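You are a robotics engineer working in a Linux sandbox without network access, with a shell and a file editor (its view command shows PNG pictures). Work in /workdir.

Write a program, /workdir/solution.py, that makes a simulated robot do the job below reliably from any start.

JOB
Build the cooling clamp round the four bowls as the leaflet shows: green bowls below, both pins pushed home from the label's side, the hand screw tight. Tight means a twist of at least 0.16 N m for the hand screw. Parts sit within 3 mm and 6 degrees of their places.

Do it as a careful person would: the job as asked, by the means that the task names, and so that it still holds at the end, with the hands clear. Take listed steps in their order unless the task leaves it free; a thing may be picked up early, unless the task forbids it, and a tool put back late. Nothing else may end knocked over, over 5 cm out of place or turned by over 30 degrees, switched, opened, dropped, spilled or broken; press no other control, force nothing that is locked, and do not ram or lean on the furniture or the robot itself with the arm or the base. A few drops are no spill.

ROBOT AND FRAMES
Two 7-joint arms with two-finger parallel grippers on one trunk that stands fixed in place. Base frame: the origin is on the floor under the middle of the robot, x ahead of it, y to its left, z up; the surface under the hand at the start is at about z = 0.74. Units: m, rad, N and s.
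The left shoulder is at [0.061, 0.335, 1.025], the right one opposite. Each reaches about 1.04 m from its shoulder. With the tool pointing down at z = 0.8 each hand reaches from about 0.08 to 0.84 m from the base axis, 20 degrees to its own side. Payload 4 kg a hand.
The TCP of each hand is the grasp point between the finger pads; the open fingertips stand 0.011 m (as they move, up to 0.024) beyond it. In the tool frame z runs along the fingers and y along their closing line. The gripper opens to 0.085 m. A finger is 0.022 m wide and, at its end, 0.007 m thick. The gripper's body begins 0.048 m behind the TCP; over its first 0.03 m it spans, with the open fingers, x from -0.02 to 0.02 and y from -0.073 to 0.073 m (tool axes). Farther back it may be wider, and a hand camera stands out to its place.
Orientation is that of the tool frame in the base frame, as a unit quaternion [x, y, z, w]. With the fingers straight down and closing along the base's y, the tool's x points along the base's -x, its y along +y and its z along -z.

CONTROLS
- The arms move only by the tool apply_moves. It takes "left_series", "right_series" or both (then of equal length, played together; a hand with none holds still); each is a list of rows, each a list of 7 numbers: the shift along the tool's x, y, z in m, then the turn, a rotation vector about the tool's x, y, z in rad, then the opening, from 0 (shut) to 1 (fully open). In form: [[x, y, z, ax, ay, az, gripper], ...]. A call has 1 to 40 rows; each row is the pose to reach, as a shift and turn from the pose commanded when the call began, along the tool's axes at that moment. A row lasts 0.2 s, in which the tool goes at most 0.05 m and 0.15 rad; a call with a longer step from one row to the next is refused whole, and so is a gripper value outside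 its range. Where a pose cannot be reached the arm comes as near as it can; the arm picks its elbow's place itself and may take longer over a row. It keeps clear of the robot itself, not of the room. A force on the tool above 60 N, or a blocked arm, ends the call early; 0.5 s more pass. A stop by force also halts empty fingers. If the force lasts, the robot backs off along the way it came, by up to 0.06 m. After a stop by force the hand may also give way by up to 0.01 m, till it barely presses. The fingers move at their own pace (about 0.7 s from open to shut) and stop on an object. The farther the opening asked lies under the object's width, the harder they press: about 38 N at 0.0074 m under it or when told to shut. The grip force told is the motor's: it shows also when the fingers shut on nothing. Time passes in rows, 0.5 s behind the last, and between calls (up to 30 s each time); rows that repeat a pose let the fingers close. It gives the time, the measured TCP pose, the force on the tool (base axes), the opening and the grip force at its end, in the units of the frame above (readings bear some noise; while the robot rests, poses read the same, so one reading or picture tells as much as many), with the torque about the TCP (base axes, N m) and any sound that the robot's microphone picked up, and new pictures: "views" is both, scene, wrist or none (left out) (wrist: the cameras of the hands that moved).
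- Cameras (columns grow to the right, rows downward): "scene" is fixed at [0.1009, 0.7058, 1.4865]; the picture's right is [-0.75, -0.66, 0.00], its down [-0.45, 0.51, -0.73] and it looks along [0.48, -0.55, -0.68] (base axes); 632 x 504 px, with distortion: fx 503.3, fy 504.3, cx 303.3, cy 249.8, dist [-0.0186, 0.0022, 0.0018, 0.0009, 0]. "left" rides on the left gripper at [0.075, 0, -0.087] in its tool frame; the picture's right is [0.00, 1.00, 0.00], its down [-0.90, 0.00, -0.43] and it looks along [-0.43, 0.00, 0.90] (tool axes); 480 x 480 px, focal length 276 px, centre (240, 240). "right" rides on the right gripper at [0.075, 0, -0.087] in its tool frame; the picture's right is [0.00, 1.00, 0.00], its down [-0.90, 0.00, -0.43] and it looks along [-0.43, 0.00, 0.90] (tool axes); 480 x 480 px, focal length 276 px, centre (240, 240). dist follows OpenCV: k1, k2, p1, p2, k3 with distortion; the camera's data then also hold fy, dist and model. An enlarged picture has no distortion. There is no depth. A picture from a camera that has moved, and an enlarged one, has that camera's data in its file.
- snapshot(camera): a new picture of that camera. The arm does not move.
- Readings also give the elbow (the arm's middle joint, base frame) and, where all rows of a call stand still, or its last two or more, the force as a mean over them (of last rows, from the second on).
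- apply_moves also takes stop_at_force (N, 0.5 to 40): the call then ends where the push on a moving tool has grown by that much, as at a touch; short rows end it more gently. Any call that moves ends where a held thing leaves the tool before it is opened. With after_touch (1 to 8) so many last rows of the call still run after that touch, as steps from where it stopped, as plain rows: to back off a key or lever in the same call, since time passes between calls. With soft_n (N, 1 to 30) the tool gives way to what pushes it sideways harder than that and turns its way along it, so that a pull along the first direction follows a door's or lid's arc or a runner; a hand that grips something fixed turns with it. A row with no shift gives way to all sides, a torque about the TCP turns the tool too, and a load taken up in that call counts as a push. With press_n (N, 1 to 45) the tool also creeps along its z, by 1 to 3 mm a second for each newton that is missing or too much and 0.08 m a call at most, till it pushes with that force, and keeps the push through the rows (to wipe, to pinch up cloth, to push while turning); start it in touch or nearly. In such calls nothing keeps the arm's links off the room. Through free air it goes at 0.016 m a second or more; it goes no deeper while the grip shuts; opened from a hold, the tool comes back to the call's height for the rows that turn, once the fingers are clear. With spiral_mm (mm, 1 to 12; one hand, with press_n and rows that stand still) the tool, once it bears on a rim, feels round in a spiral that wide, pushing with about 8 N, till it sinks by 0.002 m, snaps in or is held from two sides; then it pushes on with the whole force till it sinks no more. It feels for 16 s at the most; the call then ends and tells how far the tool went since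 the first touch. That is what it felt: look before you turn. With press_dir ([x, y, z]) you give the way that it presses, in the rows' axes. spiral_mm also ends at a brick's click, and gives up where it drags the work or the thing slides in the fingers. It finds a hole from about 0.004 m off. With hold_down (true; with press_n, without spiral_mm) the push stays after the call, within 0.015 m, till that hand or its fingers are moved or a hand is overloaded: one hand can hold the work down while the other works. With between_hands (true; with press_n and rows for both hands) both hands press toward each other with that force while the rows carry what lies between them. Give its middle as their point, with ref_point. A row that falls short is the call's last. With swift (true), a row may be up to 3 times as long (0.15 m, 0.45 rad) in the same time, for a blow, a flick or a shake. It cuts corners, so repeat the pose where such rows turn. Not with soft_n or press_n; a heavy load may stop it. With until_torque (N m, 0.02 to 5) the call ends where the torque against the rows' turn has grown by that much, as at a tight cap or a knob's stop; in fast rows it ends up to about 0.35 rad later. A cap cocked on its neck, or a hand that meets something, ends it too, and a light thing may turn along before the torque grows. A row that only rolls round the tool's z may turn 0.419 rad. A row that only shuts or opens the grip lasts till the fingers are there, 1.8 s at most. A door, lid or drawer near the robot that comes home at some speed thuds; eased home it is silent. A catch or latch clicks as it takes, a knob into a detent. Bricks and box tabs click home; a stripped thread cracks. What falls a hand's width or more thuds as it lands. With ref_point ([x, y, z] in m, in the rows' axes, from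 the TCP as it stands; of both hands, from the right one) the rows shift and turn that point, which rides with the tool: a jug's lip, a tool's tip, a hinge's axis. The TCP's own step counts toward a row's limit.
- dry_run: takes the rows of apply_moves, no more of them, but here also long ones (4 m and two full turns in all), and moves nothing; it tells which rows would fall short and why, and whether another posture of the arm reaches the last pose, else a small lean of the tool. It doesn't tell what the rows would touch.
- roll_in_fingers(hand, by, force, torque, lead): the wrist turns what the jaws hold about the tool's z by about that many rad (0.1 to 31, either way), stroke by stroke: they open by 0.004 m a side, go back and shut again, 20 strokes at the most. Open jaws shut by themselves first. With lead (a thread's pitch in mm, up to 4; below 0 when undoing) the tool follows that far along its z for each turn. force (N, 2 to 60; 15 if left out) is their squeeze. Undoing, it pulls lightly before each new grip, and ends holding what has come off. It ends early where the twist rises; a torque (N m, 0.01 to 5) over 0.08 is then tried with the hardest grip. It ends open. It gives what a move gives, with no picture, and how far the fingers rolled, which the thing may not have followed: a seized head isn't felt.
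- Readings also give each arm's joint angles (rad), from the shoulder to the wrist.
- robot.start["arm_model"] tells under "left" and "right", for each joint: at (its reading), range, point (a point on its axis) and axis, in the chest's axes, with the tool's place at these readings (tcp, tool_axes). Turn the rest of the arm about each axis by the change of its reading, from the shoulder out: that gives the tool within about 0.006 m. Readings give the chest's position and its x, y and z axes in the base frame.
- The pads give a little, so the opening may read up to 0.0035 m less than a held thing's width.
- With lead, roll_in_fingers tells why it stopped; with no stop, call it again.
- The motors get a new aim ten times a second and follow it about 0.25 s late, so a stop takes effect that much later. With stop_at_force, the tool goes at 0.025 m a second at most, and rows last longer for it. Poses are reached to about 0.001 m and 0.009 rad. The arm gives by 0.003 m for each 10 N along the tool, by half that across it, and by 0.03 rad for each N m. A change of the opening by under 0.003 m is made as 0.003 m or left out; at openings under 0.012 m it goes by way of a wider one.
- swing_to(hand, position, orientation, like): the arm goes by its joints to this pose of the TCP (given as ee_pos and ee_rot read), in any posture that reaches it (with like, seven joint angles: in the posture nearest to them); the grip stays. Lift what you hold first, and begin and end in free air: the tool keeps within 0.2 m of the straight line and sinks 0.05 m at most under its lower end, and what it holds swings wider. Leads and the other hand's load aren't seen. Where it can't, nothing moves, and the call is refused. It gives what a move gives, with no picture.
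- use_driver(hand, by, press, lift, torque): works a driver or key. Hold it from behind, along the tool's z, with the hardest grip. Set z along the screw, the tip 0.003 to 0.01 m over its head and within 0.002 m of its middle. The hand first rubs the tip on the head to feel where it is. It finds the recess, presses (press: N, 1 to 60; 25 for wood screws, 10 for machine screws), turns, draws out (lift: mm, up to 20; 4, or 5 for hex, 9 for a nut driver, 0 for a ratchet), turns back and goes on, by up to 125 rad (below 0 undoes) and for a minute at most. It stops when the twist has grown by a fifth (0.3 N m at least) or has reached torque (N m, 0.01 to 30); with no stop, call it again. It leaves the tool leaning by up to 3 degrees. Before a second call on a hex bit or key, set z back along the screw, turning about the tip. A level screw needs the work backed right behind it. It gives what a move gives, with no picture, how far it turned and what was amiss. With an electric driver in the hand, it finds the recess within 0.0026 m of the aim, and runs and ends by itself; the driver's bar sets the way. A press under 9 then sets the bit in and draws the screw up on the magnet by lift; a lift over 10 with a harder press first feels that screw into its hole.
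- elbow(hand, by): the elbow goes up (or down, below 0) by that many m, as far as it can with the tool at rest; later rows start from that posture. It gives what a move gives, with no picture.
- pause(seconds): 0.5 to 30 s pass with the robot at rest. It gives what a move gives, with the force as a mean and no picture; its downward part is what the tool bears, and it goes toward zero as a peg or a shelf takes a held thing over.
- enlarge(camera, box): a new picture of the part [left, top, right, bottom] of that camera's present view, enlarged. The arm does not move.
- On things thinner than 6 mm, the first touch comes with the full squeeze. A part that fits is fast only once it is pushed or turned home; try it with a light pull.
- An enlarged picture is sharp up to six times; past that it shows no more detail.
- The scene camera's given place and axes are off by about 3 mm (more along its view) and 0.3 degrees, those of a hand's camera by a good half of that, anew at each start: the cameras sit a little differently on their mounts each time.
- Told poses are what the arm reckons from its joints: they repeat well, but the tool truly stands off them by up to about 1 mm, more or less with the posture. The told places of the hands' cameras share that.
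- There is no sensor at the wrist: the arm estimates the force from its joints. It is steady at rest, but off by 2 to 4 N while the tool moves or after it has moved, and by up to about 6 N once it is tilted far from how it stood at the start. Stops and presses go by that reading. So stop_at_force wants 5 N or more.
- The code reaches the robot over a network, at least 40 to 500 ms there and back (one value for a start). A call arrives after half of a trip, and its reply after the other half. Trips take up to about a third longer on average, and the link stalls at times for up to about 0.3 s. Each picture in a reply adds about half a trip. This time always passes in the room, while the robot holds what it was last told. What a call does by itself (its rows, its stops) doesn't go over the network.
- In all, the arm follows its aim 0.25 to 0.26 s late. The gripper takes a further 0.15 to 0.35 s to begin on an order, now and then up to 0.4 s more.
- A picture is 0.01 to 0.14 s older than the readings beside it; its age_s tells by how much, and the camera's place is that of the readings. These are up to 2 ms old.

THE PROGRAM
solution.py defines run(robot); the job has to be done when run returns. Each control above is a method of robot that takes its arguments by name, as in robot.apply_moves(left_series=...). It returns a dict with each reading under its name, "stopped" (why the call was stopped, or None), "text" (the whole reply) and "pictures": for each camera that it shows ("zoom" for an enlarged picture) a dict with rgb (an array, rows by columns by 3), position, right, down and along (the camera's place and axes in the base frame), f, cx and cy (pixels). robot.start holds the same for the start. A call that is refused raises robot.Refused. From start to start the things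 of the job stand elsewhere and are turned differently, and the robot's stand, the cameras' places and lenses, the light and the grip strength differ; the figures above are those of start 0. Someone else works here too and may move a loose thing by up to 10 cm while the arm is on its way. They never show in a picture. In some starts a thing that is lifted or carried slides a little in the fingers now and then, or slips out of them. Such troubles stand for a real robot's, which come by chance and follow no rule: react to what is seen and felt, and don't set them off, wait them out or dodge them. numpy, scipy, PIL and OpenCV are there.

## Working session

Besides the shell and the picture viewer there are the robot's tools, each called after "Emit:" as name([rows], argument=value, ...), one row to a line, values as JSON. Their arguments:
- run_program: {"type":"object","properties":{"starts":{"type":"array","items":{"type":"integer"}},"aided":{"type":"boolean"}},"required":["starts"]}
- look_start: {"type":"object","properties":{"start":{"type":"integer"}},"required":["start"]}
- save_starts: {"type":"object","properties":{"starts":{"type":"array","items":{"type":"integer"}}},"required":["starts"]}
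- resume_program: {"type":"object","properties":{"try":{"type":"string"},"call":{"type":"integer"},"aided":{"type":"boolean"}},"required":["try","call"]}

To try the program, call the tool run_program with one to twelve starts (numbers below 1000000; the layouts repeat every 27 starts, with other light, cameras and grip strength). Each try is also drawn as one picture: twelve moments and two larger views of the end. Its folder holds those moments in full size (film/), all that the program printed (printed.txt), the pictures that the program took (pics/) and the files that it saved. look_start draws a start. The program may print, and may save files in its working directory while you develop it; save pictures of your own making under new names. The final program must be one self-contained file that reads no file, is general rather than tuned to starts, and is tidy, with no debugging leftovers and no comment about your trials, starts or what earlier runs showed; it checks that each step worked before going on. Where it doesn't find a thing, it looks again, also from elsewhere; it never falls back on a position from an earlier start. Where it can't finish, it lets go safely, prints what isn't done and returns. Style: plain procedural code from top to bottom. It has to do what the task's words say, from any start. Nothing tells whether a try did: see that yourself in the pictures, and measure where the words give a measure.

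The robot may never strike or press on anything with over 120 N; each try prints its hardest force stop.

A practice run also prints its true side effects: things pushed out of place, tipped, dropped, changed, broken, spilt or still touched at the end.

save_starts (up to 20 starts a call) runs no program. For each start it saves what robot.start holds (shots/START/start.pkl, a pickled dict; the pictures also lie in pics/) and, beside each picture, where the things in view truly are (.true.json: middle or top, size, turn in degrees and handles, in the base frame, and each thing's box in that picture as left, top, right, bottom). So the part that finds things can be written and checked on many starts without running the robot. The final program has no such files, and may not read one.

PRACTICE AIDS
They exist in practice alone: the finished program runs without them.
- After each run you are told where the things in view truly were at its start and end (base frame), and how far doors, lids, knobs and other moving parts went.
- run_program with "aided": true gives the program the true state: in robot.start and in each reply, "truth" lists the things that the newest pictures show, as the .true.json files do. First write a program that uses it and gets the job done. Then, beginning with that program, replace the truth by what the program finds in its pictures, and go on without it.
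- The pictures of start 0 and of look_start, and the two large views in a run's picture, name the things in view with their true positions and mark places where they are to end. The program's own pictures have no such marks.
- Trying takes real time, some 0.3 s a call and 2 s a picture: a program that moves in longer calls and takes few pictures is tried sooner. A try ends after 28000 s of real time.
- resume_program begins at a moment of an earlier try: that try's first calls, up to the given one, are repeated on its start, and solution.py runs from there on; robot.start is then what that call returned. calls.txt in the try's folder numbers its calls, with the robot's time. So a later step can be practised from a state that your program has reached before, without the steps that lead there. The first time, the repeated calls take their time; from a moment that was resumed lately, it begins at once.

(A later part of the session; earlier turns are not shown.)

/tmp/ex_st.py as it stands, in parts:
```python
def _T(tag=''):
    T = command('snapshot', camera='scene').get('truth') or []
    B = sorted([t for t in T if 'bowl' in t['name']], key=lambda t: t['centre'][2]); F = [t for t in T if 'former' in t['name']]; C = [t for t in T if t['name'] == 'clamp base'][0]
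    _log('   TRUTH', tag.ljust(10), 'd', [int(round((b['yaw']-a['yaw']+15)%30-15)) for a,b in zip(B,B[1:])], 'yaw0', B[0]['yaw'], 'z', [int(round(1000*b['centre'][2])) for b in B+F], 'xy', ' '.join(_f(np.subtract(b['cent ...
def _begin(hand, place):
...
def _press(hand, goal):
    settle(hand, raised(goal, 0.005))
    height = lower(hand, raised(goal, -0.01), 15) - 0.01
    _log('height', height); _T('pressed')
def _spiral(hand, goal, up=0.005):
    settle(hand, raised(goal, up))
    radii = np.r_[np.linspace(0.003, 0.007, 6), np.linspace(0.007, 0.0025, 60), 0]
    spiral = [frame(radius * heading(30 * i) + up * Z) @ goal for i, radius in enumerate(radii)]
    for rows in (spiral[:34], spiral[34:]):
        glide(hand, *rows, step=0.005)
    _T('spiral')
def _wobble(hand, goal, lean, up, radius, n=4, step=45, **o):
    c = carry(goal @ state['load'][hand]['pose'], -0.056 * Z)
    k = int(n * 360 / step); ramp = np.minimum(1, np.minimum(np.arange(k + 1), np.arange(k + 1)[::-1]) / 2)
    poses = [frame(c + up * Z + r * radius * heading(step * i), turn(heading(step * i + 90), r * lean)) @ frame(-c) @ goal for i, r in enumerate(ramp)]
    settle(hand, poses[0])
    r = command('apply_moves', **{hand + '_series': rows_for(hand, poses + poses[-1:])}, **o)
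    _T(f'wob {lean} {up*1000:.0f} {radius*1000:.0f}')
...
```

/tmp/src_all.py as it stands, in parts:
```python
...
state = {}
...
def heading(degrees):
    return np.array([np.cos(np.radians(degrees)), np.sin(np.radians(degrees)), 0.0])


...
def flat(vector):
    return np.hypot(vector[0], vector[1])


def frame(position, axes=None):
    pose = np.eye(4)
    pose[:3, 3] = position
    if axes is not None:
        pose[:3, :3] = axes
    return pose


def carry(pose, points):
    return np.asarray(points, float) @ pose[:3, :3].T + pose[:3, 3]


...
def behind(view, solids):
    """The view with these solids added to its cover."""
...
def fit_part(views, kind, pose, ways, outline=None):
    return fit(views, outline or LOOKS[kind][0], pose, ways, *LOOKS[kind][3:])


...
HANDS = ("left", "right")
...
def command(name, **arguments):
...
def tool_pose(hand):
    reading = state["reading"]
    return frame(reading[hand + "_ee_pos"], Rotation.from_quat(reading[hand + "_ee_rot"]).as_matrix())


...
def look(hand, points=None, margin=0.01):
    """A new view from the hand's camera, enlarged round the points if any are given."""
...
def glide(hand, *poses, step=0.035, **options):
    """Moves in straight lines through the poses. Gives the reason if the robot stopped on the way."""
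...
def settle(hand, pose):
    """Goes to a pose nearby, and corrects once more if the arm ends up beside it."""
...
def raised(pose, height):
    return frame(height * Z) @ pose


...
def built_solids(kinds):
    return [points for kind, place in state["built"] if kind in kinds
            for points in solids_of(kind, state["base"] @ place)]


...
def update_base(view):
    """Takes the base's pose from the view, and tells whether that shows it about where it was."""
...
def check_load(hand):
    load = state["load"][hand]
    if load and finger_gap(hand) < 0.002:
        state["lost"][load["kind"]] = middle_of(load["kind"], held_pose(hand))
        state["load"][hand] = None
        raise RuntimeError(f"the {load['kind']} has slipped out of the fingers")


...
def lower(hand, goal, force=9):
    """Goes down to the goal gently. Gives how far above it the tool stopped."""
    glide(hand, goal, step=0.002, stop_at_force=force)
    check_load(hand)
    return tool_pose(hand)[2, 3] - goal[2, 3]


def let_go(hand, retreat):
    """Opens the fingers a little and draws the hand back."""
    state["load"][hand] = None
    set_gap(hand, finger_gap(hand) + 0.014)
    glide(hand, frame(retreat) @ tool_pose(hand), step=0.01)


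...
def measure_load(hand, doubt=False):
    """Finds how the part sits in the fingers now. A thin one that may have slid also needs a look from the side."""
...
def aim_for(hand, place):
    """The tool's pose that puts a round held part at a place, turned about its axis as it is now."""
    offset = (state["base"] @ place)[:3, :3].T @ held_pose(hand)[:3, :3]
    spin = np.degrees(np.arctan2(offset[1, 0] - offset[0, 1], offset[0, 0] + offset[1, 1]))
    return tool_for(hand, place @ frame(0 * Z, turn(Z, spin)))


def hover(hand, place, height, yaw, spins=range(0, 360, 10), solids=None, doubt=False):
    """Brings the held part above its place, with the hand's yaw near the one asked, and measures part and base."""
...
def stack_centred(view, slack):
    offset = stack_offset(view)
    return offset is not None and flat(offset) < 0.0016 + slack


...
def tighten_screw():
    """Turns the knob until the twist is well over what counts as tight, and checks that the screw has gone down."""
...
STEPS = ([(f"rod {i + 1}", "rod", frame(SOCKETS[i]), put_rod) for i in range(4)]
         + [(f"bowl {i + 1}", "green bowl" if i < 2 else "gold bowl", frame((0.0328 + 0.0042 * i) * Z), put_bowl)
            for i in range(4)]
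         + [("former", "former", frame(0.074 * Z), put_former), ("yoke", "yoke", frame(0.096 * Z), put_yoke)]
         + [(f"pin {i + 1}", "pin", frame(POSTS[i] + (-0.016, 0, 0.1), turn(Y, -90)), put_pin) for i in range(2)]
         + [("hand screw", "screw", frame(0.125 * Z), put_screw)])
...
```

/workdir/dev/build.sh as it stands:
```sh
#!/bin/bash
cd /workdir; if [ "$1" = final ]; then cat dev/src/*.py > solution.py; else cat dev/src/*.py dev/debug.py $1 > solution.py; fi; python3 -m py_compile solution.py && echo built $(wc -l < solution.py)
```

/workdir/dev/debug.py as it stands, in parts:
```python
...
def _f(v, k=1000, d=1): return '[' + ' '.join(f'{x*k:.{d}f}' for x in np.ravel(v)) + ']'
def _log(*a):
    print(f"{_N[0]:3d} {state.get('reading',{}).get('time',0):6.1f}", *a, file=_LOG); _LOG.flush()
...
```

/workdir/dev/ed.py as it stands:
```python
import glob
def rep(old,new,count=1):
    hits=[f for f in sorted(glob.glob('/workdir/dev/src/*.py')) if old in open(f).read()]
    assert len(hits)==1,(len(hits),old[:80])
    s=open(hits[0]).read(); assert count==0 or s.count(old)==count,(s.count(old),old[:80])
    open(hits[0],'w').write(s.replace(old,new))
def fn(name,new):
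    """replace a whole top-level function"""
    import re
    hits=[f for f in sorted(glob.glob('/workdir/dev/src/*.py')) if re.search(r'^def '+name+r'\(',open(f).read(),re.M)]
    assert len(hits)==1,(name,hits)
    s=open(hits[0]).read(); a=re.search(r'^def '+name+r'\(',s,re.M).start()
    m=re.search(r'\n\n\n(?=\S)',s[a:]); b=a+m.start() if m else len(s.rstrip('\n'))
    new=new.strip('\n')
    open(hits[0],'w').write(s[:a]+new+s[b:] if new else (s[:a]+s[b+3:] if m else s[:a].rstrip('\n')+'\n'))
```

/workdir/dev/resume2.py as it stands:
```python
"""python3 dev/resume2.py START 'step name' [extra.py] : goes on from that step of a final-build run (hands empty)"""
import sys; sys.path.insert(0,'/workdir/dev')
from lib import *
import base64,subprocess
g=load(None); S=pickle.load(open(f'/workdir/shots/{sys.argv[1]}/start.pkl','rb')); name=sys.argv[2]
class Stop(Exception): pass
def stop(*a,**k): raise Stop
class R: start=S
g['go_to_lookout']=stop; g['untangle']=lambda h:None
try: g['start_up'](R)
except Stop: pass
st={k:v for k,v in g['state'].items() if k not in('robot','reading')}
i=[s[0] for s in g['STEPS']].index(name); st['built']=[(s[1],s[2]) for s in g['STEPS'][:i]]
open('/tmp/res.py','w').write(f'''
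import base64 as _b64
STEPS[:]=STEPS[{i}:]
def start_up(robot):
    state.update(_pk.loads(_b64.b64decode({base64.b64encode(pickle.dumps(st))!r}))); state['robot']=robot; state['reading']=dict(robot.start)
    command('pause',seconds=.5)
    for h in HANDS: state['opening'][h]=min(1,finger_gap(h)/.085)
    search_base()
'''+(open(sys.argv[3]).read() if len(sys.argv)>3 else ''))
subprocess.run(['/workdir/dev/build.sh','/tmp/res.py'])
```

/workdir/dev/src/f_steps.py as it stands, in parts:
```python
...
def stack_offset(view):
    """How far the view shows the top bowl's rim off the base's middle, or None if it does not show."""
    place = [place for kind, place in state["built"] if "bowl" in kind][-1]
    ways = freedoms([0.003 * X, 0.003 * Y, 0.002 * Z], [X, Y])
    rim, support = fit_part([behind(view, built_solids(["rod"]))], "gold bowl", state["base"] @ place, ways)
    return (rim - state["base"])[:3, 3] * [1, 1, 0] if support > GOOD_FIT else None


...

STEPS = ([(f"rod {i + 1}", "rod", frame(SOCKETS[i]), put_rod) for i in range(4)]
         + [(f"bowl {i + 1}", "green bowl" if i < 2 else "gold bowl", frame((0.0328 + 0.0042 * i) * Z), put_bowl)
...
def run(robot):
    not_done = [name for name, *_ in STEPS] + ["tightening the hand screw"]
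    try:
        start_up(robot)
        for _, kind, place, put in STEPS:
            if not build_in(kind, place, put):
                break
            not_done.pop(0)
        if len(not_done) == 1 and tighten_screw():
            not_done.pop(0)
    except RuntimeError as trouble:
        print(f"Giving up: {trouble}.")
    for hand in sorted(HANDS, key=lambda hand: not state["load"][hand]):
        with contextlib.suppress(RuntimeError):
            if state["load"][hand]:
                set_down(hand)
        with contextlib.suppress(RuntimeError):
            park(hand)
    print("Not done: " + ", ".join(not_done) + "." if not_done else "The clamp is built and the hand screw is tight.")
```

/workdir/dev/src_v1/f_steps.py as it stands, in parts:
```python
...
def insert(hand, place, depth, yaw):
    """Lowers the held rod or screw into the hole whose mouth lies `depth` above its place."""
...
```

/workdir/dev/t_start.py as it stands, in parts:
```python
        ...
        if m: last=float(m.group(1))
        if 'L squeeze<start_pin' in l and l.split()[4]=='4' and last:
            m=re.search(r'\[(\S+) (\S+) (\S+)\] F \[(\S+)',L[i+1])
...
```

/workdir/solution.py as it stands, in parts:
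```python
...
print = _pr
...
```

```bash
cd /workdir && grep -E "TRUTH|height|Error|stopped" $(ls -d runs/*_start270032 | tail -1)/log.txt | sed -E 's/ +/ /g' | cut -c1-260
```

```text
 33 571.8 TRUTH before d [-15, -15, -15] yaw0 68.0 z [779, 785, 790, 797, 831] xy [-4 -1] [-3 0] [-3 0] [-5 -1] [0 0] tilt [0, 1, 1, 2, 1] base [545 80] -90.0 F [0.7 -1.0 -1.0]
 34 577.0 R glide<lower<put_former 19 [545.3 81.5 837.6] yaw -0 F [1.3 0.0 3.6] gap 36.1/39 !! ["stopped in row 19 (right hand): the force on the tool changed by as much as was asked; the commanded pose now lies on the row's line, as far along as the tool got"
 34 577.0 height 0.0024998829896858508
 35 577.0 TRUTH pressed d [-15, -15, -15] yaw0 68.0 z [779, 784, 789, 794, 809] xy [-1 1] [-1 1] [-1 1] [-1 1] [0 2] tilt [0, 0, 1, 1, 1] base [545 80] -90.0 F [1.3 0.0 3.6]
 42 591.3 TRUTH wob 5 1 0 d [14, 11, -15] yaw0 69.0 z [779, 785, 790, 795, 811] xy [-2 1] [-2 1] [-3 0] [-3 0] [0 0] tilt [0, 1, 1, 1, 1] base [545 80] -90.0 F [2.6 -1.1 -1.2]
 46 602.1 TRUTH wob 5 1 0 d [14, 5, 13] yaw0 69.0 z [779, 785, 789, 794, 810] xy [-1 -1] [-1 -1] [-1 -1] [-1 -1] [0 0] tilt [0, 0, 0, 1, 1] base [545 80] -90.0 F [1.7 -1.4 -2.1]
 50 612.8 TRUTH wob 5 1 0 d [-15, 2, 10] yaw0 69.0 z [779, 785, 789, 794, 810] xy [-2 0] [-1 -1] [-1 -1] [-2 0] [-1 0] tilt [0, 1, 1, 0, 1] base [545 80] -90.0 F [2.2 -0.9 -0.5]
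 54 623.5 TRUTH wob 5 1 0 d [-13, 0, 5] yaw0 72.0 z [779, 785, 789, 793, 810] xy [1 -2] [1 -2] [1 -2] [1 -2] [0 0] tilt [0, 1, 1, 1, 1] base [545 80] -90.0 F [2.0 -0.5 -1.0]
 58 634.2 TRUTH wob 5 1 0 d [-12, 2, 3] yaw0 75.0 z [779, 784, 789, 793, 810] xy [-1 -1] [0 -1] [0 -1] [0 -1] [0 0] tilt [0, 1, 1, 1, 1] base [545 80] -90.0 F [1.7 -1.5 -1.3]
 61 640.0 height -0.0014148783566031355
 62 640.0 TRUTH pressed d [-12, 2, 3] yaw0 75.0 z [778, 783, 787, 790, 805] xy [1 0] [1 0] [1 1] [1 1] [2 2] tilt [0, 0, 0, 1, 1] base [545 80] -90.0 F [1.2 -2.5 11.6]
 67 658.8 TRUTH spiral d [-11, 2, 2] yaw0 83.0 z [779, 784, 788, 793, 810] xy [0 0] [0 0] [0 0] [0 0] [0 0] tilt [0, 1, 1, 1, 1] base [545 80] -90.0 F [0.3 -1.7 -0.2]
 raise SystemError('stop')
SystemError: stop
```

```bash
cd /workdir && cat /tmp/ex_head.py - > /tmp/ex_st.py <<'EOF'
def put_former(hand, place):
    goal0, height = _begin(hand, place); goal = raised(goal0, height)
    settle(hand, raised(goal, 0.005))
    for k in range(4):
        _wobble(hand, goal, 6, -0.0005 - 0.0007 * k, 0)
    _press(hand, goal0)
    _spiral(hand, raised(goal0, tool_pose(hand)[2,3] - goal0[2,3]))
    raise SystemError('stop')
STEPS[0] = (*STEPS[0][:3], put_former)
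EOF
python3 dev/resume2.py 270032 former /tmp/ex_st.py
```

```text
built 2031
```

Emit:
resume_program(try="036_start270032", call=276, aided=true)

```text
start 270032: the program ran to its end; ended at 648 s after 63 calls; force stops 0; side effects: clamp former is still touched; picture: runs/046_start270032/film.png
truly, at the start (base frame, m): guide rod middle [0.735, -0.095, 0.789], turned -90.0 degrees; guide rod middle [0.735, -0.15, 0.789], turned -90.0 degrees; guide rod middle [0.735, -0.205, 0.789], turned -90.0 degrees; guide rod middle [0.735, -0.26, 0.789], turned -90.0 degrees; green foil bowl middle [0.735, 0.455, 0.769], turned 4.0 degrees; green foil bowl middle [0.493, 0.313, 0.769], turned 0.0 degrees; gold foil bowl middle [0.702, 0.297, 0.769], turned -90.0 degrees; gold foil bowl middle [0.541, 0.498, 0.769], turned -50.0 degrees; wooden former middle [0.625, -0.17, 0.78], turned -90.0 degrees; yoke bar middle [0.71, 0.08, 0.759], turned -90.0 degrees; locking pin middle [0.519, -0.105, 0.767], turned -90.0 degrees; locking pin middle [0.519, -0.17, 0.767], turned -90.0 degrees; hand screw middle [0.505, -0.25, 0.777], turned 90.0 degrees; clamp base middle [0.545, 0.08, 0.815], turned -90.0 degrees; clamp parts board middle [0.62, 0.08, 0.759], turned -90.0 degrees
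truly, at the end (base frame, m): guide rod middle [0.596, 0.029, 0.799], turned -70.0 degrees; guide rod middle [0.596, 0.132, 0.799], turned -99.0 degrees; guide rod middle [0.494, 0.131, 0.799], turned -90.0 degrees; guide rod middle [0.494, 0.029, 0.799], turned -89.0 degrees; green foil bowl middle [0.545, 0.08, 0.783], turned 3.0 degrees; green foil bowl middle [0.545, 0.08, 0.779], turned 89.0 degrees; gold foil bowl middle [0.545, 0.08, 0.787], turned -53.0 degrees; gold foil bowl middle [0.545, 0.081, 0.792], turned -21.0 degrees; wooden former middle [0.545, 0.08, 0.809], turned -89.0 degrees; yoke bar middle [0.71, 0.08, 0.759], turned -90.0 degrees; locking pin middle [0.519, -0.105, 0.767], turned -90.0 degrees; locking pin middle [0.519, -0.17, 0.767], turned -90.0 degrees; hand screw middle [0.505, -0.25, 0.777], turned 90.0 degrees; clamp base middle [0.545, 0.08, 0.815], turned -90.0 degrees; clamp parts board middle [0.62, 0.08, 0.759], turned -90.0 degrees; cooling clamp leaflet middle [0.89, 0.08, 0.873], turned -90.0 degrees
Traceback (most recent call last):
  File "solution.py", line 1977, in run
    try: _run(robot)
         ~~~~^^^^^^^
  File "solution.py", line 1884, in run
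    if not build_in(kind, place, put):
           ~~~~~~~~^^^^^^^^^^^^^^^^^^
  File "solution.py", line 1965, in _bi
    r = _build_in(kind, place, put)
  File "solution.py", line 1784, in build_in
    put(hand, place)
    ~~~^^^^^^^^^^^^^
  File "solution.py", line 2030, in put_former
    raise SystemError('stop')
SystemError: stop
```

```bash
cd /workdir && grep -E "TRUTH|height|Error|stopped" $(ls -d runs/*_start270032 | tail -1)/log.txt | sed -E 's/ +/ /g' | cut -c1-260
```

```text
 34 572.4 TRUTH before d [-15, -15, -15] yaw0 68.0 z [779, 785, 790, 797, 831] xy [-4 -1] [-3 0] [-3 0] [-5 -1] [0 0] tilt [0, 1, 1, 2, 1] base [545 80] -90.0 F [1.0 -1.5 -1.6]
 35 577.4 R glide<lower<put_former 18 [546.3 81.4 837.8] yaw 1 F [0.5 -1.1 4.6] gap 36.1/39 !! ["stopped in row 18 (right hand): the force on the tool changed by as much as was asked; the commanded pose now lies on the row's line, as far along as the tool got"
 35 577.4 height 0.00208099722091549
 36 577.4 TRUTH pressed d [-15, -15, -15] yaw0 68.0 z [779, 784, 789, 794, 809] xy [-1 1] [-1 2] [0 2] [-1 2] [1 2] tilt [0, 0, 1, 0, 0] base [545 80] -90.0 F [0.5 -1.1 4.6]
 44 593.1 TRUTH wob 6 -0 0 d [13, 11, 14] yaw0 71.0 z [779, 784, 789, 794, 809] xy [-1 0] [-1 0] [-1 0] [-1 0] [0 0] tilt [0, 1, 1, 1, 1] base [545 80] -90.0 F [1.1 -1.7 2.7]
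 47 602.8 TRUTH wob 6 -1 0 d [11, 3, 12] yaw0 74.0 z [779, 784, 787, 792, 808] xy [0 -1] [0 -1] [0 -1] [0 -1] [1 0] tilt [0, 0, 0, 0, 0] base [545 80] -90.0 F [0.8 -2.7 3.4]
 50 612.2 TRUTH wob 6 -2 0 d [5, 0, 7] yaw0 78.0 z [779, 783, 787, 791, 806] xy [0 -1] [0 -1] [0 -1] [0 0] [0 0] tilt [0, 0, 0, 0, 0] base [545 80] -90.0 F [2.1 -2.7 0.6]
 54 623.2 TRUTH wob 6 -3 0 d [4, 0, 2] yaw0 80.0 z [779, 783, 787, 792, 807] xy [-1 -1] [-1 0] [-1 -1] [-2 -1] [0 0] tilt [0, 0, 0, 0, 0] base [545 80] -90.0 F [1.5 -1.3 -0.6]
 57 628.9 height -0.0030585531041081773
 58 628.9 TRUTH pressed d [4, 0, 3] yaw0 79.0 z [778, 782, 786, 789, 804] xy [-1 0] [-1 0] [0 1] [0 1] [1 2] tilt [0, 0, 0, 0, 0] base [545 80] -90.0 F [-0.6 -1.5 9.6]
 63 647.4 TRUTH spiral d [4, 4, 2] yaw0 89.0 z [779, 783, 787, 792, 809] xy [0 0] [0 0] [0 0] [0 1] [0 0] tilt [0, 0, 0, 0, 0] base [545 80] -90.0 F [0.7 -0.2 -0.3]
 raise SystemError('stop')
SystemError: stop
```

```bash
cd /workdir && cat /tmp/ex_head.py - > /tmp/ex_st.py <<'EOF'
def rock(hand):
    axes, foot = tool_pose(hand)[:3, :3], carry(state["load"][hand]["pose"], -0.056 * Z)
    leans = [np.radians(3 * min(i, 34 - i, 2)) * heading(45 * i) @ axes for i in range(1, 35)]
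    rows = [[0, 0, 0, *lean, state["opening"][hand]] for lean in leans + leans[-1:]]
    command("apply_moves", **{hand + "_series": rows}, ref_point=list(foot), press_n=7, press_dir=list(-Z @ axes))
    check_load(hand)
def put_former(hand, place):
    hover(hand, place, 0.05, 0)
    settle(hand, raised(aim_for(hand, place), 0.028))
    measure_load(hand)
    goal = aim_for(hand, place)
    settle(hand, raised(goal, 0.024)); _T('before')
    height = lower(hand, raised(goal, -0.01), 12) - 0.01
    _log('height', height); _T('pressed')
    for k in range(4):
        rock(hand); _T('rock')
    settle(hand, raised(goal, 0.028))
    measure_load(hand)
    goal0 = aim_for(hand, place)
    _press(hand, goal0)
    _spiral(hand, raised(goal0, tool_pose(hand)[2,3] - goal0[2,3]))
    raise SystemError('stop')
STEPS[0] = (*STEPS[0][:3], put_former)
EOF
python3 dev/resume2.py 270032 former /tmp/ex_st.py
```

```text
built 2045
```

Emit:
resume_program(try="036_start270032", call=276, aided=true)

```text
start 270032: the program ran to its end; ended at 640 s after 56 calls; force stops 0; side effects: clamp former is still touched; picture: runs/047_start270032/film.png
truly, at the start (base frame, m): guide rod middle [0.735, -0.095, 0.789], turned -90.0 degrees; guide rod middle [0.735, -0.15, 0.789], turned -90.0 degrees; guide rod middle [0.735, -0.205, 0.789], turned -90.0 degrees; guide rod middle [0.735, -0.26, 0.789], turned -90.0 degrees; green foil bowl middle [0.735, 0.455, 0.769], turned 4.0 degrees; green foil bowl middle [0.493, 0.313, 0.769], turned 0.0 degrees; gold foil bowl middle [0.702, 0.297, 0.769], turned -90.0 degrees; gold foil bowl middle [0.541, 0.498, 0.769], turned -50.0 degrees; wooden former middle [0.625, -0.17, 0.78], turned -90.0 degrees; yoke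 bar middle [0.71, 0.08, 0.759], turned -90.0 degrees; locking pin middle [0.519, -0.105, 0.767], turned -90.0 degrees; locking pin middle [0.519, -0.17, 0.767], turned -90.0 degrees; hand screw middle [0.505, -0.25, 0.777], turned 90.0 degrees; clamp base middle [0.545, 0.08, 0.815], turned -90.0 degrees; clamp parts board middle [0.62, 0.08, 0.759], turned -90.0 degrees
truly, at the end (base frame, m): guide rod middle [0.596, 0.029, 0.799], turned -70.0 degrees; guide rod middle [0.596, 0.132, 0.799], turned -98.0 degrees; guide rod middle [0.494, 0.132, 0.799], turned -90.0 degrees; guide rod middle [0.494, 0.029, 0.799], turned -89.0 degrees; green foil bowl middle [0.545, 0.08, 0.783], turned 10.0 degrees; green foil bowl middle [0.545, 0.08, 0.779], turned 97.0 degrees; gold foil bowl middle [0.545, 0.081, 0.787], turned -47.0 degrees; gold foil bowl middle [0.544, 0.081, 0.792], turned -15.0 degrees; wooden former middle [0.545, 0.081, 0.809], turned -89.0 degrees; yoke bar middle [0.71, 0.08, 0.759], turned -90.0 degrees; locking pin middle [0.519, -0.105, 0.767], turned -90.0 degrees; locking pin middle [0.519, -0.17, 0.767], turned -90.0 degrees; hand screw middle [0.505, -0.25, 0.777], turned 90.0 degrees; clamp base middle [0.545, 0.08, 0.815], turned -90.0 degrees; clamp parts board middle [0.62, 0.08, 0.759], turned -90.0 degrees; cooling clamp leaflet middle [0.89, 0.08, 0.873], turned -90.0 degrees
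Traceback (most recent call last):
  File "solution.py", line 1977, in run
    try: _run(robot)
         ~~~~^^^^^^^
  File "solution.py", line 1884, in run
    if not build_in(kind, place, put):
           ~~~~~~~~^^^^^^^^^^^^^^^^^^
  File "solution.py", line 1965, in _bi
    r = _build_in(kind, place, put)
  File "solution.py", line 1784, in build_in
    put(hand, place)
    ~~~^^^^^^^^^^^^^
  File "solution.py", line 2044, in put_former
    raise SystemError('stop')
SystemError: stop
```

```bash
cd /workdir && grep -E "TRUTH|height|Error|stopped|rock|fit former fit_load" $(ls -d runs/*_start270032 | tail -1)/log.txt | sed -E 's/ +/ /g' | cut -c1-260
```

```text
 28 565.4 fit former fit_load<measure_load<hover<put_former v [8] sup 0.90 moved [0.8 -0.1 0.4] 0.2deg tilt 0.5 err [-0.8 -0.2 0.5] truth [546 80 858] y-89 t1
 28 565.4 fit former fit_load<measure_load<hover<put_former v [8] sup 0.90 moved [0.8 -0.1 0.4] 0.3deg tilt 0.5 err [-0.7 -0.2 0.5] truth [546 80 858] y-89 t1
 31 569.2 fit former fit_load<measure_load<put_former<build_in v [9] sup 0.93 moved [-0.1 -0.1 0.4] 0.5deg tilt 0.5 err [-0.3 -0.4 0.8] truth [545 81 836] y-89 t0
 31 569.2 fit former fit_load<measure_load<put_former<build_in v [9] sup 0.93 moved [-0.2 -0.1 0.4] 0.6deg tilt 0.6 err [-0.3 -0.4 0.8] truth [545 81 836] y-89 t0
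 34 572.5 TRUTH before d [-15, -15, -15] yaw0 68.0 z [779, 785, 790, 797, 831] xy [-4 -1] [-3 0] [-3 0] [-5 -1] [0 0] tilt [0, 1, 1, 2, 1] base [545 80] -90.0 F [1.0 -1.0 -0.2]
 35 577.4 R glide<lower<put_former 18 [545.9 80.7 837.8] yaw 0 F [0.1 -2.2 3.2] gap 36.1/39 !! ["stopped in row 18 (right hand): the force on the tool changed by as much as was asked; the commanded pose now lies on the row's line, as far along as the tool got"
 35 577.4 height 0.0018220492013925147
 36 577.4 TRUTH pressed d [-15, -15, -14] yaw0 68.0 z [779, 784, 789, 794, 809] xy [-1 1] [-1 1] [-1 1] [-2 1] [0 1] tilt [0, 0, 0, 1, 1] base [545 80] -90.0 F [0.1 -2.2 3.2]
 37 585.8 R rock<put_former<build_in 35 [545.9 80.9 837.0] yaw -0 F [1.6 -2.8 5.4] gap 36.1/39 
 38 585.8 TRUTH rock d [13, 11, 14] yaw0 70.0 z [779, 784, 789, 794, 809] xy [-1 0] [-1 0] [-1 0] [-1 0] [1 1] tilt [0, 0, 0, 1, 1] base [545 80] -90.0 F [1.6 -2.8 5.4]
 39 594.2 R rock<put_former<build_in 35 [544.9 81.2 835.5] yaw 0 F [0.6 -2.5 3.3] gap 36.1/38 
 40 594.2 TRUTH rock d [8, 4, 12] yaw0 75.0 z [779, 783, 787, 792, 807] xy [-1 0] [-1 0] [-1 0] [-1 0] [0 2] tilt [0, 0, 0, 0, 0] base [545 80] -90.0 F [0.6 -2.5 3.3]
 41 602.6 R rock<put_former<build_in 35 [544.6 81.3 833.1] yaw 0 F [1.6 -2.0 3.9] gap 36.1/39 
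 42 602.6 TRUTH rock d [3, 0, 5] yaw0 83.0 z [779, 782, 786, 790, 805] xy [0 0] [0 0] [0 0] [0 0] [0 2] tilt [0, 0, 0, 0, 0] base [545 80] -90.0 F [1.6 -2.0 3.9]
 43 611.0 R rock<put_former<build_in 35 [544.3 81.1 832.7] yaw -0 F [0.8 -1.4 4.8] gap 36.1/39 
 44 611.0 TRUTH rock d [0, 0, 0] yaw0 88.0 z [779, 782, 786, 790, 805] xy [0 1] [0 1] [0 0] [0 0] [-1 2] tilt [0, 0, 0, 0, 0] base [545 80] -90.0 F [0.8 -1.4 4.8]
 47 614.4 fit former fit_load<measure_load<put_former<build_in v [10] sup 0.90 moved [-0.1 -0.0 -0.1] 0.7deg tilt 0.9 err [0.5 -0.7 0.9] truth [545 80 836] y-89 t1
 47 614.4 fit former fit_load<measure_load<put_former<build_in v [10] sup 0.93 moved [-0.3 -0.0 0.0] 1.2deg tilt 1.4 err [0.6 -0.7 1.0] truth [545 80 836] y-89 t1
 50 620.4 height -0.003645452959402209
 51 620.4 TRUTH pressed d [0, 0, 0] yaw0 88.0 z [778, 782, 786, 789, 804] xy [0 0] [0 0] [0 0] [0 1] [1 2] tilt [0, 0, 0, 0, 0] base [545 80] -90.0 F [0.9 -1.4 8.4]
 56 638.8 TRUTH spiral d [3, 3, 2] yaw0 97.0 z [779, 783, 787, 792, 809] xy [0 0] [0 0] [0 1] [-1 1] [0 1] tilt [0, 0, 0, 0, 0] base [545 80] -90.0 F [1.5 -0.7 -2.1]
 raise SystemError('stop')
SystemError: stop
```

```bash
cd /workdir && grep -n "def pressing_pose\|def drive_pin\|def rock\|def relax" dev/src/*.py; grep -n "def go_to_see" -A24 dev/src/*.py; grep -n "def look_at(" -A8 dev/src/*.py
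```

```text
dev/src/f_steps.py:454:def drive_pin(distance, force):
dev/src/f_steps.py:508:def pressing_pose(place):
dev/src/e_stock.py:156:def go_to_see(hand, thing, distance, slants, yaws=range(-135, 136, 30), spins=(0,), last_eye=None):
dev/src/e_stock.py-157-    """Takes the camera to a place from which little of a thing is hidden, other than the last eye's.
dev/src/e_stock.py-158-
dev/src/e_stock.py-159-    The line of sight has one of the slants and yaws, and the hand is turned about it by one of the spins.
dev/src/e_stock.py-160-    """
dev/src/e_stock.py-161-    camera, middle = state["camera"][hand], middle_of(thing["kind"], thing["pose"])
dev/src/e_stock.py-162-    neighbour = solids_of_hand(other(hand)) if state["load"][other(hand)] else []
dev/src/e_stock.py-163-    options = []
dev/src/e_stock.py-164-    for slant, yaw in itertools.product(slants, yaws):
dev/src/e_stock.py-165-        sight, axes = -turn(Z, yaw) @ turn(Y, -slant) @ Z, tool_axes(yaw, slant - 12)
dev/src/e_stock.py-166-        eye = middle - distance * sight
dev/src/e_stock.py-167-        preview = {"eye": eye, "axes": camera["axes"] @ axes.T, "f": camera["f"] / 3, "centre": camera["centre"] / 3,
dev/src/e_stock.py-168-                   "cover": np.zeros((160, 160), np.float32)}
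dev/src/e_stock.py-169-        cost = 6 * (1 - in_sight(behind(behind_obstacles(preview, thing), neighbour), thing))
dev/src/e_stock.py-170-        if last_eye is not None:
dev/src/e_stock.py-171-            cost += 15 * max(0, 0.45 - np.linalg.norm(sight - unit(middle - last_eye)))
dev/src/e_stock.py-172-        for spin in spins:
dev/src/e_stock.py-173-            pose = frame(eye, turn(sight, spin) @ axes) @ frame(-camera["eye"])
dev/src/e_stock.py-174-            turning = abs(lean_and_yaw(hand, pose)[1] - lean_and_yaw(hand, tool_pose(hand))[1])
dev/src/e_stock.py-175-            options.append((cost + turning / 90 + max(0, 140 - tilt(pose)) / 10, hand, pose))
dev/src/e_stock.py-176-    state["opening"][hand] = 1.0
dev/src/e_stock.py-177-    travel(hand, best_option(options, 0.085, obstacles() + neighbour)[1])
dev/src/e_stock.py-178-
dev/src/e_stock.py-179-
dev/src/e_stock.py-180-def lookalikes(thing, eye):
dev/src/e_stock.py:152:def look_at(hand, thing, margin=0.012):
dev/src/e_stock.py-153-    return look(hand, solids_of(thing["kind"], thing["pose"]), margin)
dev/src/e_stock.py-154-
dev/src/e_stock.py-155-
dev/src/e_stock.py-156-def go_to_see(hand, thing, distance, slants, yaws=range(-135, 136, 30), spins=(0,), last_eye=None):
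dev/src/e_stock.py-157-    """Takes the camera to a place from which little of a thing is hidden, other than the last eye's.
dev/src/e_stock.py-158-
dev/src/e_stock.py-159-    The line of sight has one of the slants and yaws, and the hand is turned about it by one of the spins.
dev/src/e_stock.py-160-    """
```

```bash
cd /workdir && python3 - <<'EOF'
import sys; sys.path.insert(0,'dev')
from ed import *
fn('put_former','''def rock(hand):
    """Rocks the former round and round on its foot under a light push, so that bowls that sit high slide in."""
    axes, foot = tool_pose(hand)[:3, :3], carry(state["load"][hand]["pose"], -0.056 * Z)
    leans = [np.radians(3 * min(i, 34 - i, 2)) * heading(45 * i) @ axes for i in range(1, 35)]
    rows = [[0, 0, 0, *lean, state["opening"][hand]] for lean in leans + leans[-1:]]
    command("apply_moves", **{hand + "_series": rows}, ref_point=list(foot), press_n=7, press_dir=list(-Z @ axes))
    check_load(hand)


def put_former(hand, place):
    """Seats the bowls in each other with the former, and centres their stack by stirring it with the former.

    The former has some play in the bowls, so an inward spiral leaves the stack behind at the spiral's middle.
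    """
    hover(hand, place, 0.05, 0)
    settle(hand, raised(aim_for(hand, place), 0.028))
    measure_load(hand)
    goal = aim_for(hand, place)
    settle(hand, raised(goal, 0.024))
    if lower(hand, raised(goal, -0.01), 12) < 0.022:
        for _ in range(4):
            rock(hand)
    seated = tool_pose(hand)[2, 3]
    settle(hand, raised(goal, 0.028))
    measure_load(hand)
    goal = aim_for(hand, place)
    goal[2, 3] = seated
    settle(hand, raised(goal, 0.005))
    radii = np.r_[np.linspace(0.003, 0.007, 6), np.linspace(0.007, 0.0025, 60), 0]
    spiral = [frame(radius * heading(30 * i) + 0.005 * Z) @ goal for i, radius in enumerate(radii)]
    for rows in (spiral[:34], spiral[34:]):
        glide(hand, *rows, step=0.005)
    settle(hand, raised(goal, 0.003))
    let_go(hand, 0.04 * Z)
''')
rep('''fit_part([behind(view, built_solids(["rod"]))], "gold bowl", state["base"] @ place, ways)''',
    '''fit_part([behind(view, built_solids(["rod", "yoke"]))], "gold bowl", state["base"] @ place, ways)''')
rep('''STEPS = ([(f"rod''','''def stack_still_centred():
    """Looks whether the bowls have stayed in the middle, with the hand that is over the base."""
    view = look(min(HANDS, key=lambda hand: flat(tool_pose(hand)[:3, 3] - state["base"][:3, 3])))
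    return update_base(view) and stack_centred(view, 0.0014)


STEPS = ([(f"rod''')
rep('''+ ["tightening the hand screw"]''','''+ ["tightening the hand screw", "keeping the bowls centred under it"]''')
rep('''        if len(not_done) == 1 and tighten_screw():
            not_done.pop(0)
''','''        else:
            if tighten_screw():
                not_done.pop(0)
                if stack_still_centred():
                    not_done.pop(0)
''')
EOF
cat > /tmp/ex_off.py <<'EOF'
_stack_offset = stack_offset
def stack_offset(view):
    o = _stack_offset(view); _log('STACK OFFSET', None if o is None else _f(o)); return o
EOF
python3 dev/resume2.py 270032 former /tmp/ex_off.py; awk 'length>120' dev/src/*.py
```

```text
built 2014
```

Emit:
resume_program(try="036_start270032", call=276, aided=true)

```text
start 270032: the program ran to its end; ended at 1294 s after 302 calls; force stops 0; side effects: none; picture: runs/048_start270032/film.png
truly, at the start (base frame, m): guide rod middle [0.735, -0.095, 0.789], turned -90.0 degrees; guide rod middle [0.735, -0.15, 0.789], turned -90.0 degrees; guide rod middle [0.735, -0.205, 0.789], turned -90.0 degrees; guide rod middle [0.735, -0.26, 0.789], turned -90.0 degrees; green foil bowl middle [0.735, 0.455, 0.769], turned 4.0 degrees; green foil bowl middle [0.493, 0.313, 0.769], turned 0.0 degrees; gold foil bowl middle [0.702, 0.297, 0.769], turned -90.0 degrees; gold foil bowl middle [0.541, 0.498, 0.769], turned -50.0 degrees; wooden former middle [0.625, -0.17, 0.78], turned -90.0 degrees; yoke bar middle [0.71, 0.08, 0.759], turned -90.0 degrees; locking pin middle [0.519, -0.105, 0.767], turned -90.0 degrees; locking pin middle [0.519, -0.17, 0.767], turned -90.0 degrees; hand screw middle [0.505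, -0.25, 0.777], turned 90.0 degrees; clamp base middle [0.545, 0.08, 0.815], turned -90.0 degrees; clamp parts board middle [0.62, 0.08, 0.759], turned -90.0 degrees
truly, at the end (base frame, m): guide rod middle [0.597, 0.03, 0.799], turned -70.0 degrees; guide rod middle [0.596, 0.132, 0.799], turned -101.0 degrees; guide rod middle [0.494, 0.132, 0.799], turned -90.0 degrees; guide rod middle [0.494, 0.03, 0.799], turned -89.0 degrees; green foil bowl middle [0.545, 0.081, 0.783], turned -3.0 degrees; green foil bowl middle [0.545, 0.081, 0.779], turned 83.0 degrees; gold foil bowl middle [0.545, 0.081, 0.787], turned -60.0 degrees; gold foil bowl middle [0.545, 0.081, 0.791], turned -27.0 degrees; wooden former middle [0.545, 0.082, 0.806], turned -80.0 degrees; yoke bar middle [0.545, 0.081, 0.851], turned -90.0 degrees; locking pin middle [0.544, 0.183, 0.862], turned -91.0 degrees; locking pin middle [0.545, -0.021, 0.862], turned -90.0 degrees; hand screw middle [0.545, 0.081, 0.857], turned 121.0 degrees
The clamp is built and the hand screw is tight.
```

```bash
cd /workdir && L=$(ls -d runs/*_start270032 | tail -1)/log.txt; grep -E "STACK|Error|PRINT|rock|=====|blocked|END" $L | sed -E 's/ +/ /g' | cut -c1-200; grep -E -A1 "squeeze<" $L | grep -E "squeeze|both" | sed -E 's/yaw [-0-9]+ //; s/squeeze<//; s/<put_pin//' | awk '{printf "%s%s", $0, (NR%2?" | ":"\n")}' | sed -E 's/ +/ /g; s/\| [0-9]+ [0-9.]+ R \(both\)/|/; s/gap [0-9.\/]+//g' | cut -c1-150
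```

```text
 3 517.8 ===== former
 34 583.7 R rock<put_former<build_in 35 [547.7 81.3 838.8] yaw 0 F [0.2 -0.3 4.8] gap 35.7/39 
 35 591.6 R rock<put_former<build_in 35 [547.4 82.3 836.5] yaw 0 F [0.4 -3.4 3.9] gap 35.7/40 
 36 599.5 R rock<put_former<build_in 35 [546.9 82.3 834.7] yaw 0 F [1.1 -2.6 2.7] gap 35.7/38 
 37 607.3 R rock<put_former<build_in 35 [546.8 82.5 833.7] yaw 0 F [2.7 -1.8 4.3] gap 35.7/39 
 52 641.7 STACK OFFSET [0.0 -0.2 0.0]
 52 641.7 ===== result former True
 52 641.7 ===== yoke
 90 713.0 ===== result yoke True
 90 713.0 ===== pin 1
174 866.9 ===== result pin 1 True
174 866.9 ===== pin 2
246 1002.4 ===== result pin 2 True
246 1002.4 ===== hand screw
282 1063.4 ===== result hand screw True
301 1287.5 STACK OFFSET [1.2 -0.6 0.0]
302 1294.2 PRINT The clamp is built and the hand screw is tight.
302 1294.2 END real 2265 cpu 25 views 72
142 809.8 L start_pin 10 [571.1 -19.5 864.6] F [8.3 -3.5 -3.7]  | [481.5 -22.6 877.8] F [-7.7 -2.1 1.9] 
143 811.5 L start_pin 4 [572.7 -20.2 863.8] F [-1.8 -0.7 -1.8]  | [481.4 -22.7 877.6] F [4.2 -0.5 -0.7] 
146 814.3 L drive_pin 4 [571.1 -19.5 863.8] F [7.5 -2.7 -3.4]  | [483.5 -22.4 877.7] F [-6.0 -3.5 2.6] 
147 815.8 L drive_pin 3 [571.1 -19.5 863.9] F [8.4 -2.4 -3.6]  | [486.3 -22.3 877.4] F [-5.3 -2.3 1.9] 
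148 817.2 L drive_pin 3 [571.1 -19.4 863.9] F [7.5 -2.7 -3.4]  | [489.0 -22.2 877.6] F [-5.9 -2.0 2.4] 
149 818.6 L drive_pin 3 [571.1 -19.4 863.9] F [7.6 -2.6 -3.5]  | [492.3 -22.3 877.5] F [-5.6 -3.9 1.7] 
150 820.1 L drive_pin 3 [571.1 -19.4 863.9] F [8.5 -2.3 -3.6]  | [495.7 -22.4 877.6] F [-6.2 -1.9 1.7] 
151 821.8 L drive_pin 4 [573.1 -20.9 863.7] F [-1.8 -0.2 -1.3]  | [495.6 -22.3 877.4] F [5.1 -1.0 -1.3] 
158 835.7 L drive_pin<press_home 4 [571.2 -20.1 863.8] F [8.1 -3.2 -2.3]  | [486.3 -21.8 880.4] F [-6.3 -0.5 -0.2] 
159 837.1 L drive_pin<press_home 3 [571.2 -20.1 863.9] F [8.0 -3.1 -2.3]  | [488.6 -22.4 881.8] F [-6.4 -1.0 1.0] 
160 838.6 L drive_pin<press_home 3 [571.2 -20.1 863.9] F [8.0 -3.1 -2.2]  | [492.0 -23.2 881.8] F [-5.7 -0.9 1.6] 
161 840.1 L drive_pin<press_home 3 [571.2 -20.1 864.1] F [8.1 -2.9 -1.9]  | [493.9 -22.6 881.9] F [-7.4 -1.8 2.9] 
162 841.6 L drive_pin<press_home 3 [571.0 -20.3 864.4] F [10.3 -4.0 -3.0]  | [494.0 -22.6 881.9] F [-10.9 -2.7 4.4] 
163 843.0 L drive_pin<press_home 3 [571.1 -20.1 864.4] F [12.4 -5.0 -2.9]  | [494.4 -22.5 881.5] F [-16.7 -4.6 3.9] 
164 844.5 L drive_pin<press_home 3 [571.3 -20.1 864.6] F [16.6 -5.2 -3.8]  | [494.9 -22.2 881.0] F [-21.6 -5.3 4.6] 
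165 845.9 L drive_pin<press_home 3 [571.3 -19.7 865.2] F [21.4 -7.4 -4.8]  | [495.2 -22.3 881.2] F [-25.6 -5.9 4.4] 
166 848.1 L drive_pin<press_home 7 [573.1 -20.8 862.9] F [-1.9 0.3 0.3]  | [493.8 -22.2 881.5] F [0.9 0.0 -0.4] 
211 939.3 L start_pin 10 [570.9 185.4 865.2] F [11.5 -2.5 -3.1]  | [478.9 182.5 876.7] F [-9.7 -3.0 2.5] 
212 941.0 L start_pin 4 [572.5 185.3 865.1] F [0.0 -1.2 0.5]  | [478.9 182.2 876.3] F [0.1 -0.3 -1.1] 
215 943.9 L drive_pin 4 [571.1 185.3 865.2] F [11.7 -2.7 -2.8]  | [479.9 182.5 876.5] F [-10.0 -3.6 1.6] 
216 945.4 L drive_pin 3 [571.1 185.4 865.2] F [13.1 -3.8 -3.6]  | [483.7 182.5 876.4] F [-8.3 -4.2 1.6] 
217 946.9 L drive_pin 3 [571.1 185.4 865.3] F [11.7 -2.6 -3.0]  | [485.5 182.8 875.8] F [-10.6 -3.1 1.3] 
218 948.3 L drive_pin 3 [571.1 185.4 865.3] F [11.6 -2.7 -2.7]  | [488.4 182.1 876.1] F [-9.6 -2.5 0.8] 
219 949.8 L drive_pin 3 [571.1 185.4 865.3] F [11.7 -2.6 -2.7]  | [492.2 182.5 876.2] F [-9.7 -3.4 1.2] 
220 951.3 L drive_pin 3 [571.1 185.4 865.4] F [11.5 -2.6 -2.7]  | [494.7 182.5 876.4] F [-10.3 -1.7 -0.1] 
221 952.8 L drive_pin 3 [571.1 185.5 865.4] F [11.6 -2.6 -2.7]  | [497.3 182.5 876.3] F [-9.5 -1.6 1.3] 
222 954.5 L drive_pin 4 [573.0 185.1 864.6] F [0.1 -1.0 0.6]  | [497.2 182.4 875.9] F [-0.7 1.1 0.0] 
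229 968.4 L drive_pin<press_home 4 [571.2 185.2 865.2] F [12.5 -3.0 -4.1]  | [484.0 184.2 880.7] F [-8.2 -2.0 0.2] 
230 969.8 L drive_pin<press_home 3 [571.2 185.2 865.2] F [9.8 -2.2 -3.5]  | [486.5 182.6 880.7] F [-9.0 0.0 0.6] 
231 971.3 L drive_pin<press_home 3 [571.2 185.2 865.2] F [12.6 -2.9 -4.1]  | [489.3 182.6 881.1] F [-9.7 -0.2 0.1] 
232 972.7 L drive_pin<press_home 3 [571.2 185.2 865.3] F [9.8 -2.2 -3.6]  | [492.4 181.9 881.8] F [-10.2 -0.6 1.2] 
233 974.1 L drive_pin<press_home 3 [571.2 185.3 865.6] F [12.6 -3.0 -3.8]  | [494.4 182.6 881.0] F [-9.8 -2.7 1.8] 
234 975.6 L drive_pin<press_home 3 [571.2 185.2 865.5] F [12.8 -3.0 -3.6]  | [494.6 182.7 881.1] F [-13.9 -3.9 2.3] 
235 977.0 L drive_pin<press_home 3 [571.2 185.3 865.6] F [15.2 -3.9 -3.5]  | [494.8 182.8 881.2] F [-17.5 -4.6 3.0] 
236 978.5 L drive_pin<press_home 3 [571.2 185.3 866.0] F [18.5 -4.1 -4.3]  | [494.9 182.9 881.4] F [-21.2 -5.3 2.9] 
237 979.9 L drive_pin<press_home 3 [571.0 185.5 866.8] F [22.0 -4.5 -5.6]  | [495.1 182.9 881.4] F [-26.2 -6.2 4.7] 
238 982.4 L drive_pin<press_home 8 [572.6 185.1 864.7] F [-1.3 -0.1 0.1]  | [494.0 182.2 881.3] F [-0.5 0.0 1.7] 
```

```bash
cd /workdir && cp -r dev/src dev/src_v9 && dev/build.sh && python3 dev/mock.py 0.02 3 2>&1 | tail -5; dev/build.sh final && cp solution.py dev/final_v9.py && python3 - <<'EOF'
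import ast,re
s=open('/workdir/solution.py').read(); t=ast.parse(s)
names=[n.name for n in t.body if isinstance(n,ast.FunctionDef)]+[x.id for n in t.body if isinstance(n,ast.Assign) for tg in n.targets for x in ast.walk(tg) if isinstance(x,ast.Name)]
print('unused:',[n for n in names if len(re.findall(r'\b'+n+r'\b',s))<2]); print('long:',[i for i,l in enumerate(s.split('\n')) if len(l)>120])
EOF
```

```text
built 2003
  drop screw [0.395  0.1964 0.774 ]
Trying again: the screw has slipped out of the fingers.
The clamp is built and the hand screw is tight.
3 {'move': 301, 'pic': 158, 'dry': 47, 'swing': 4} t789 ['The clamp is built and the hand screw is tight.'] slips 1
built 1919
unused: ['run']
long: []
```

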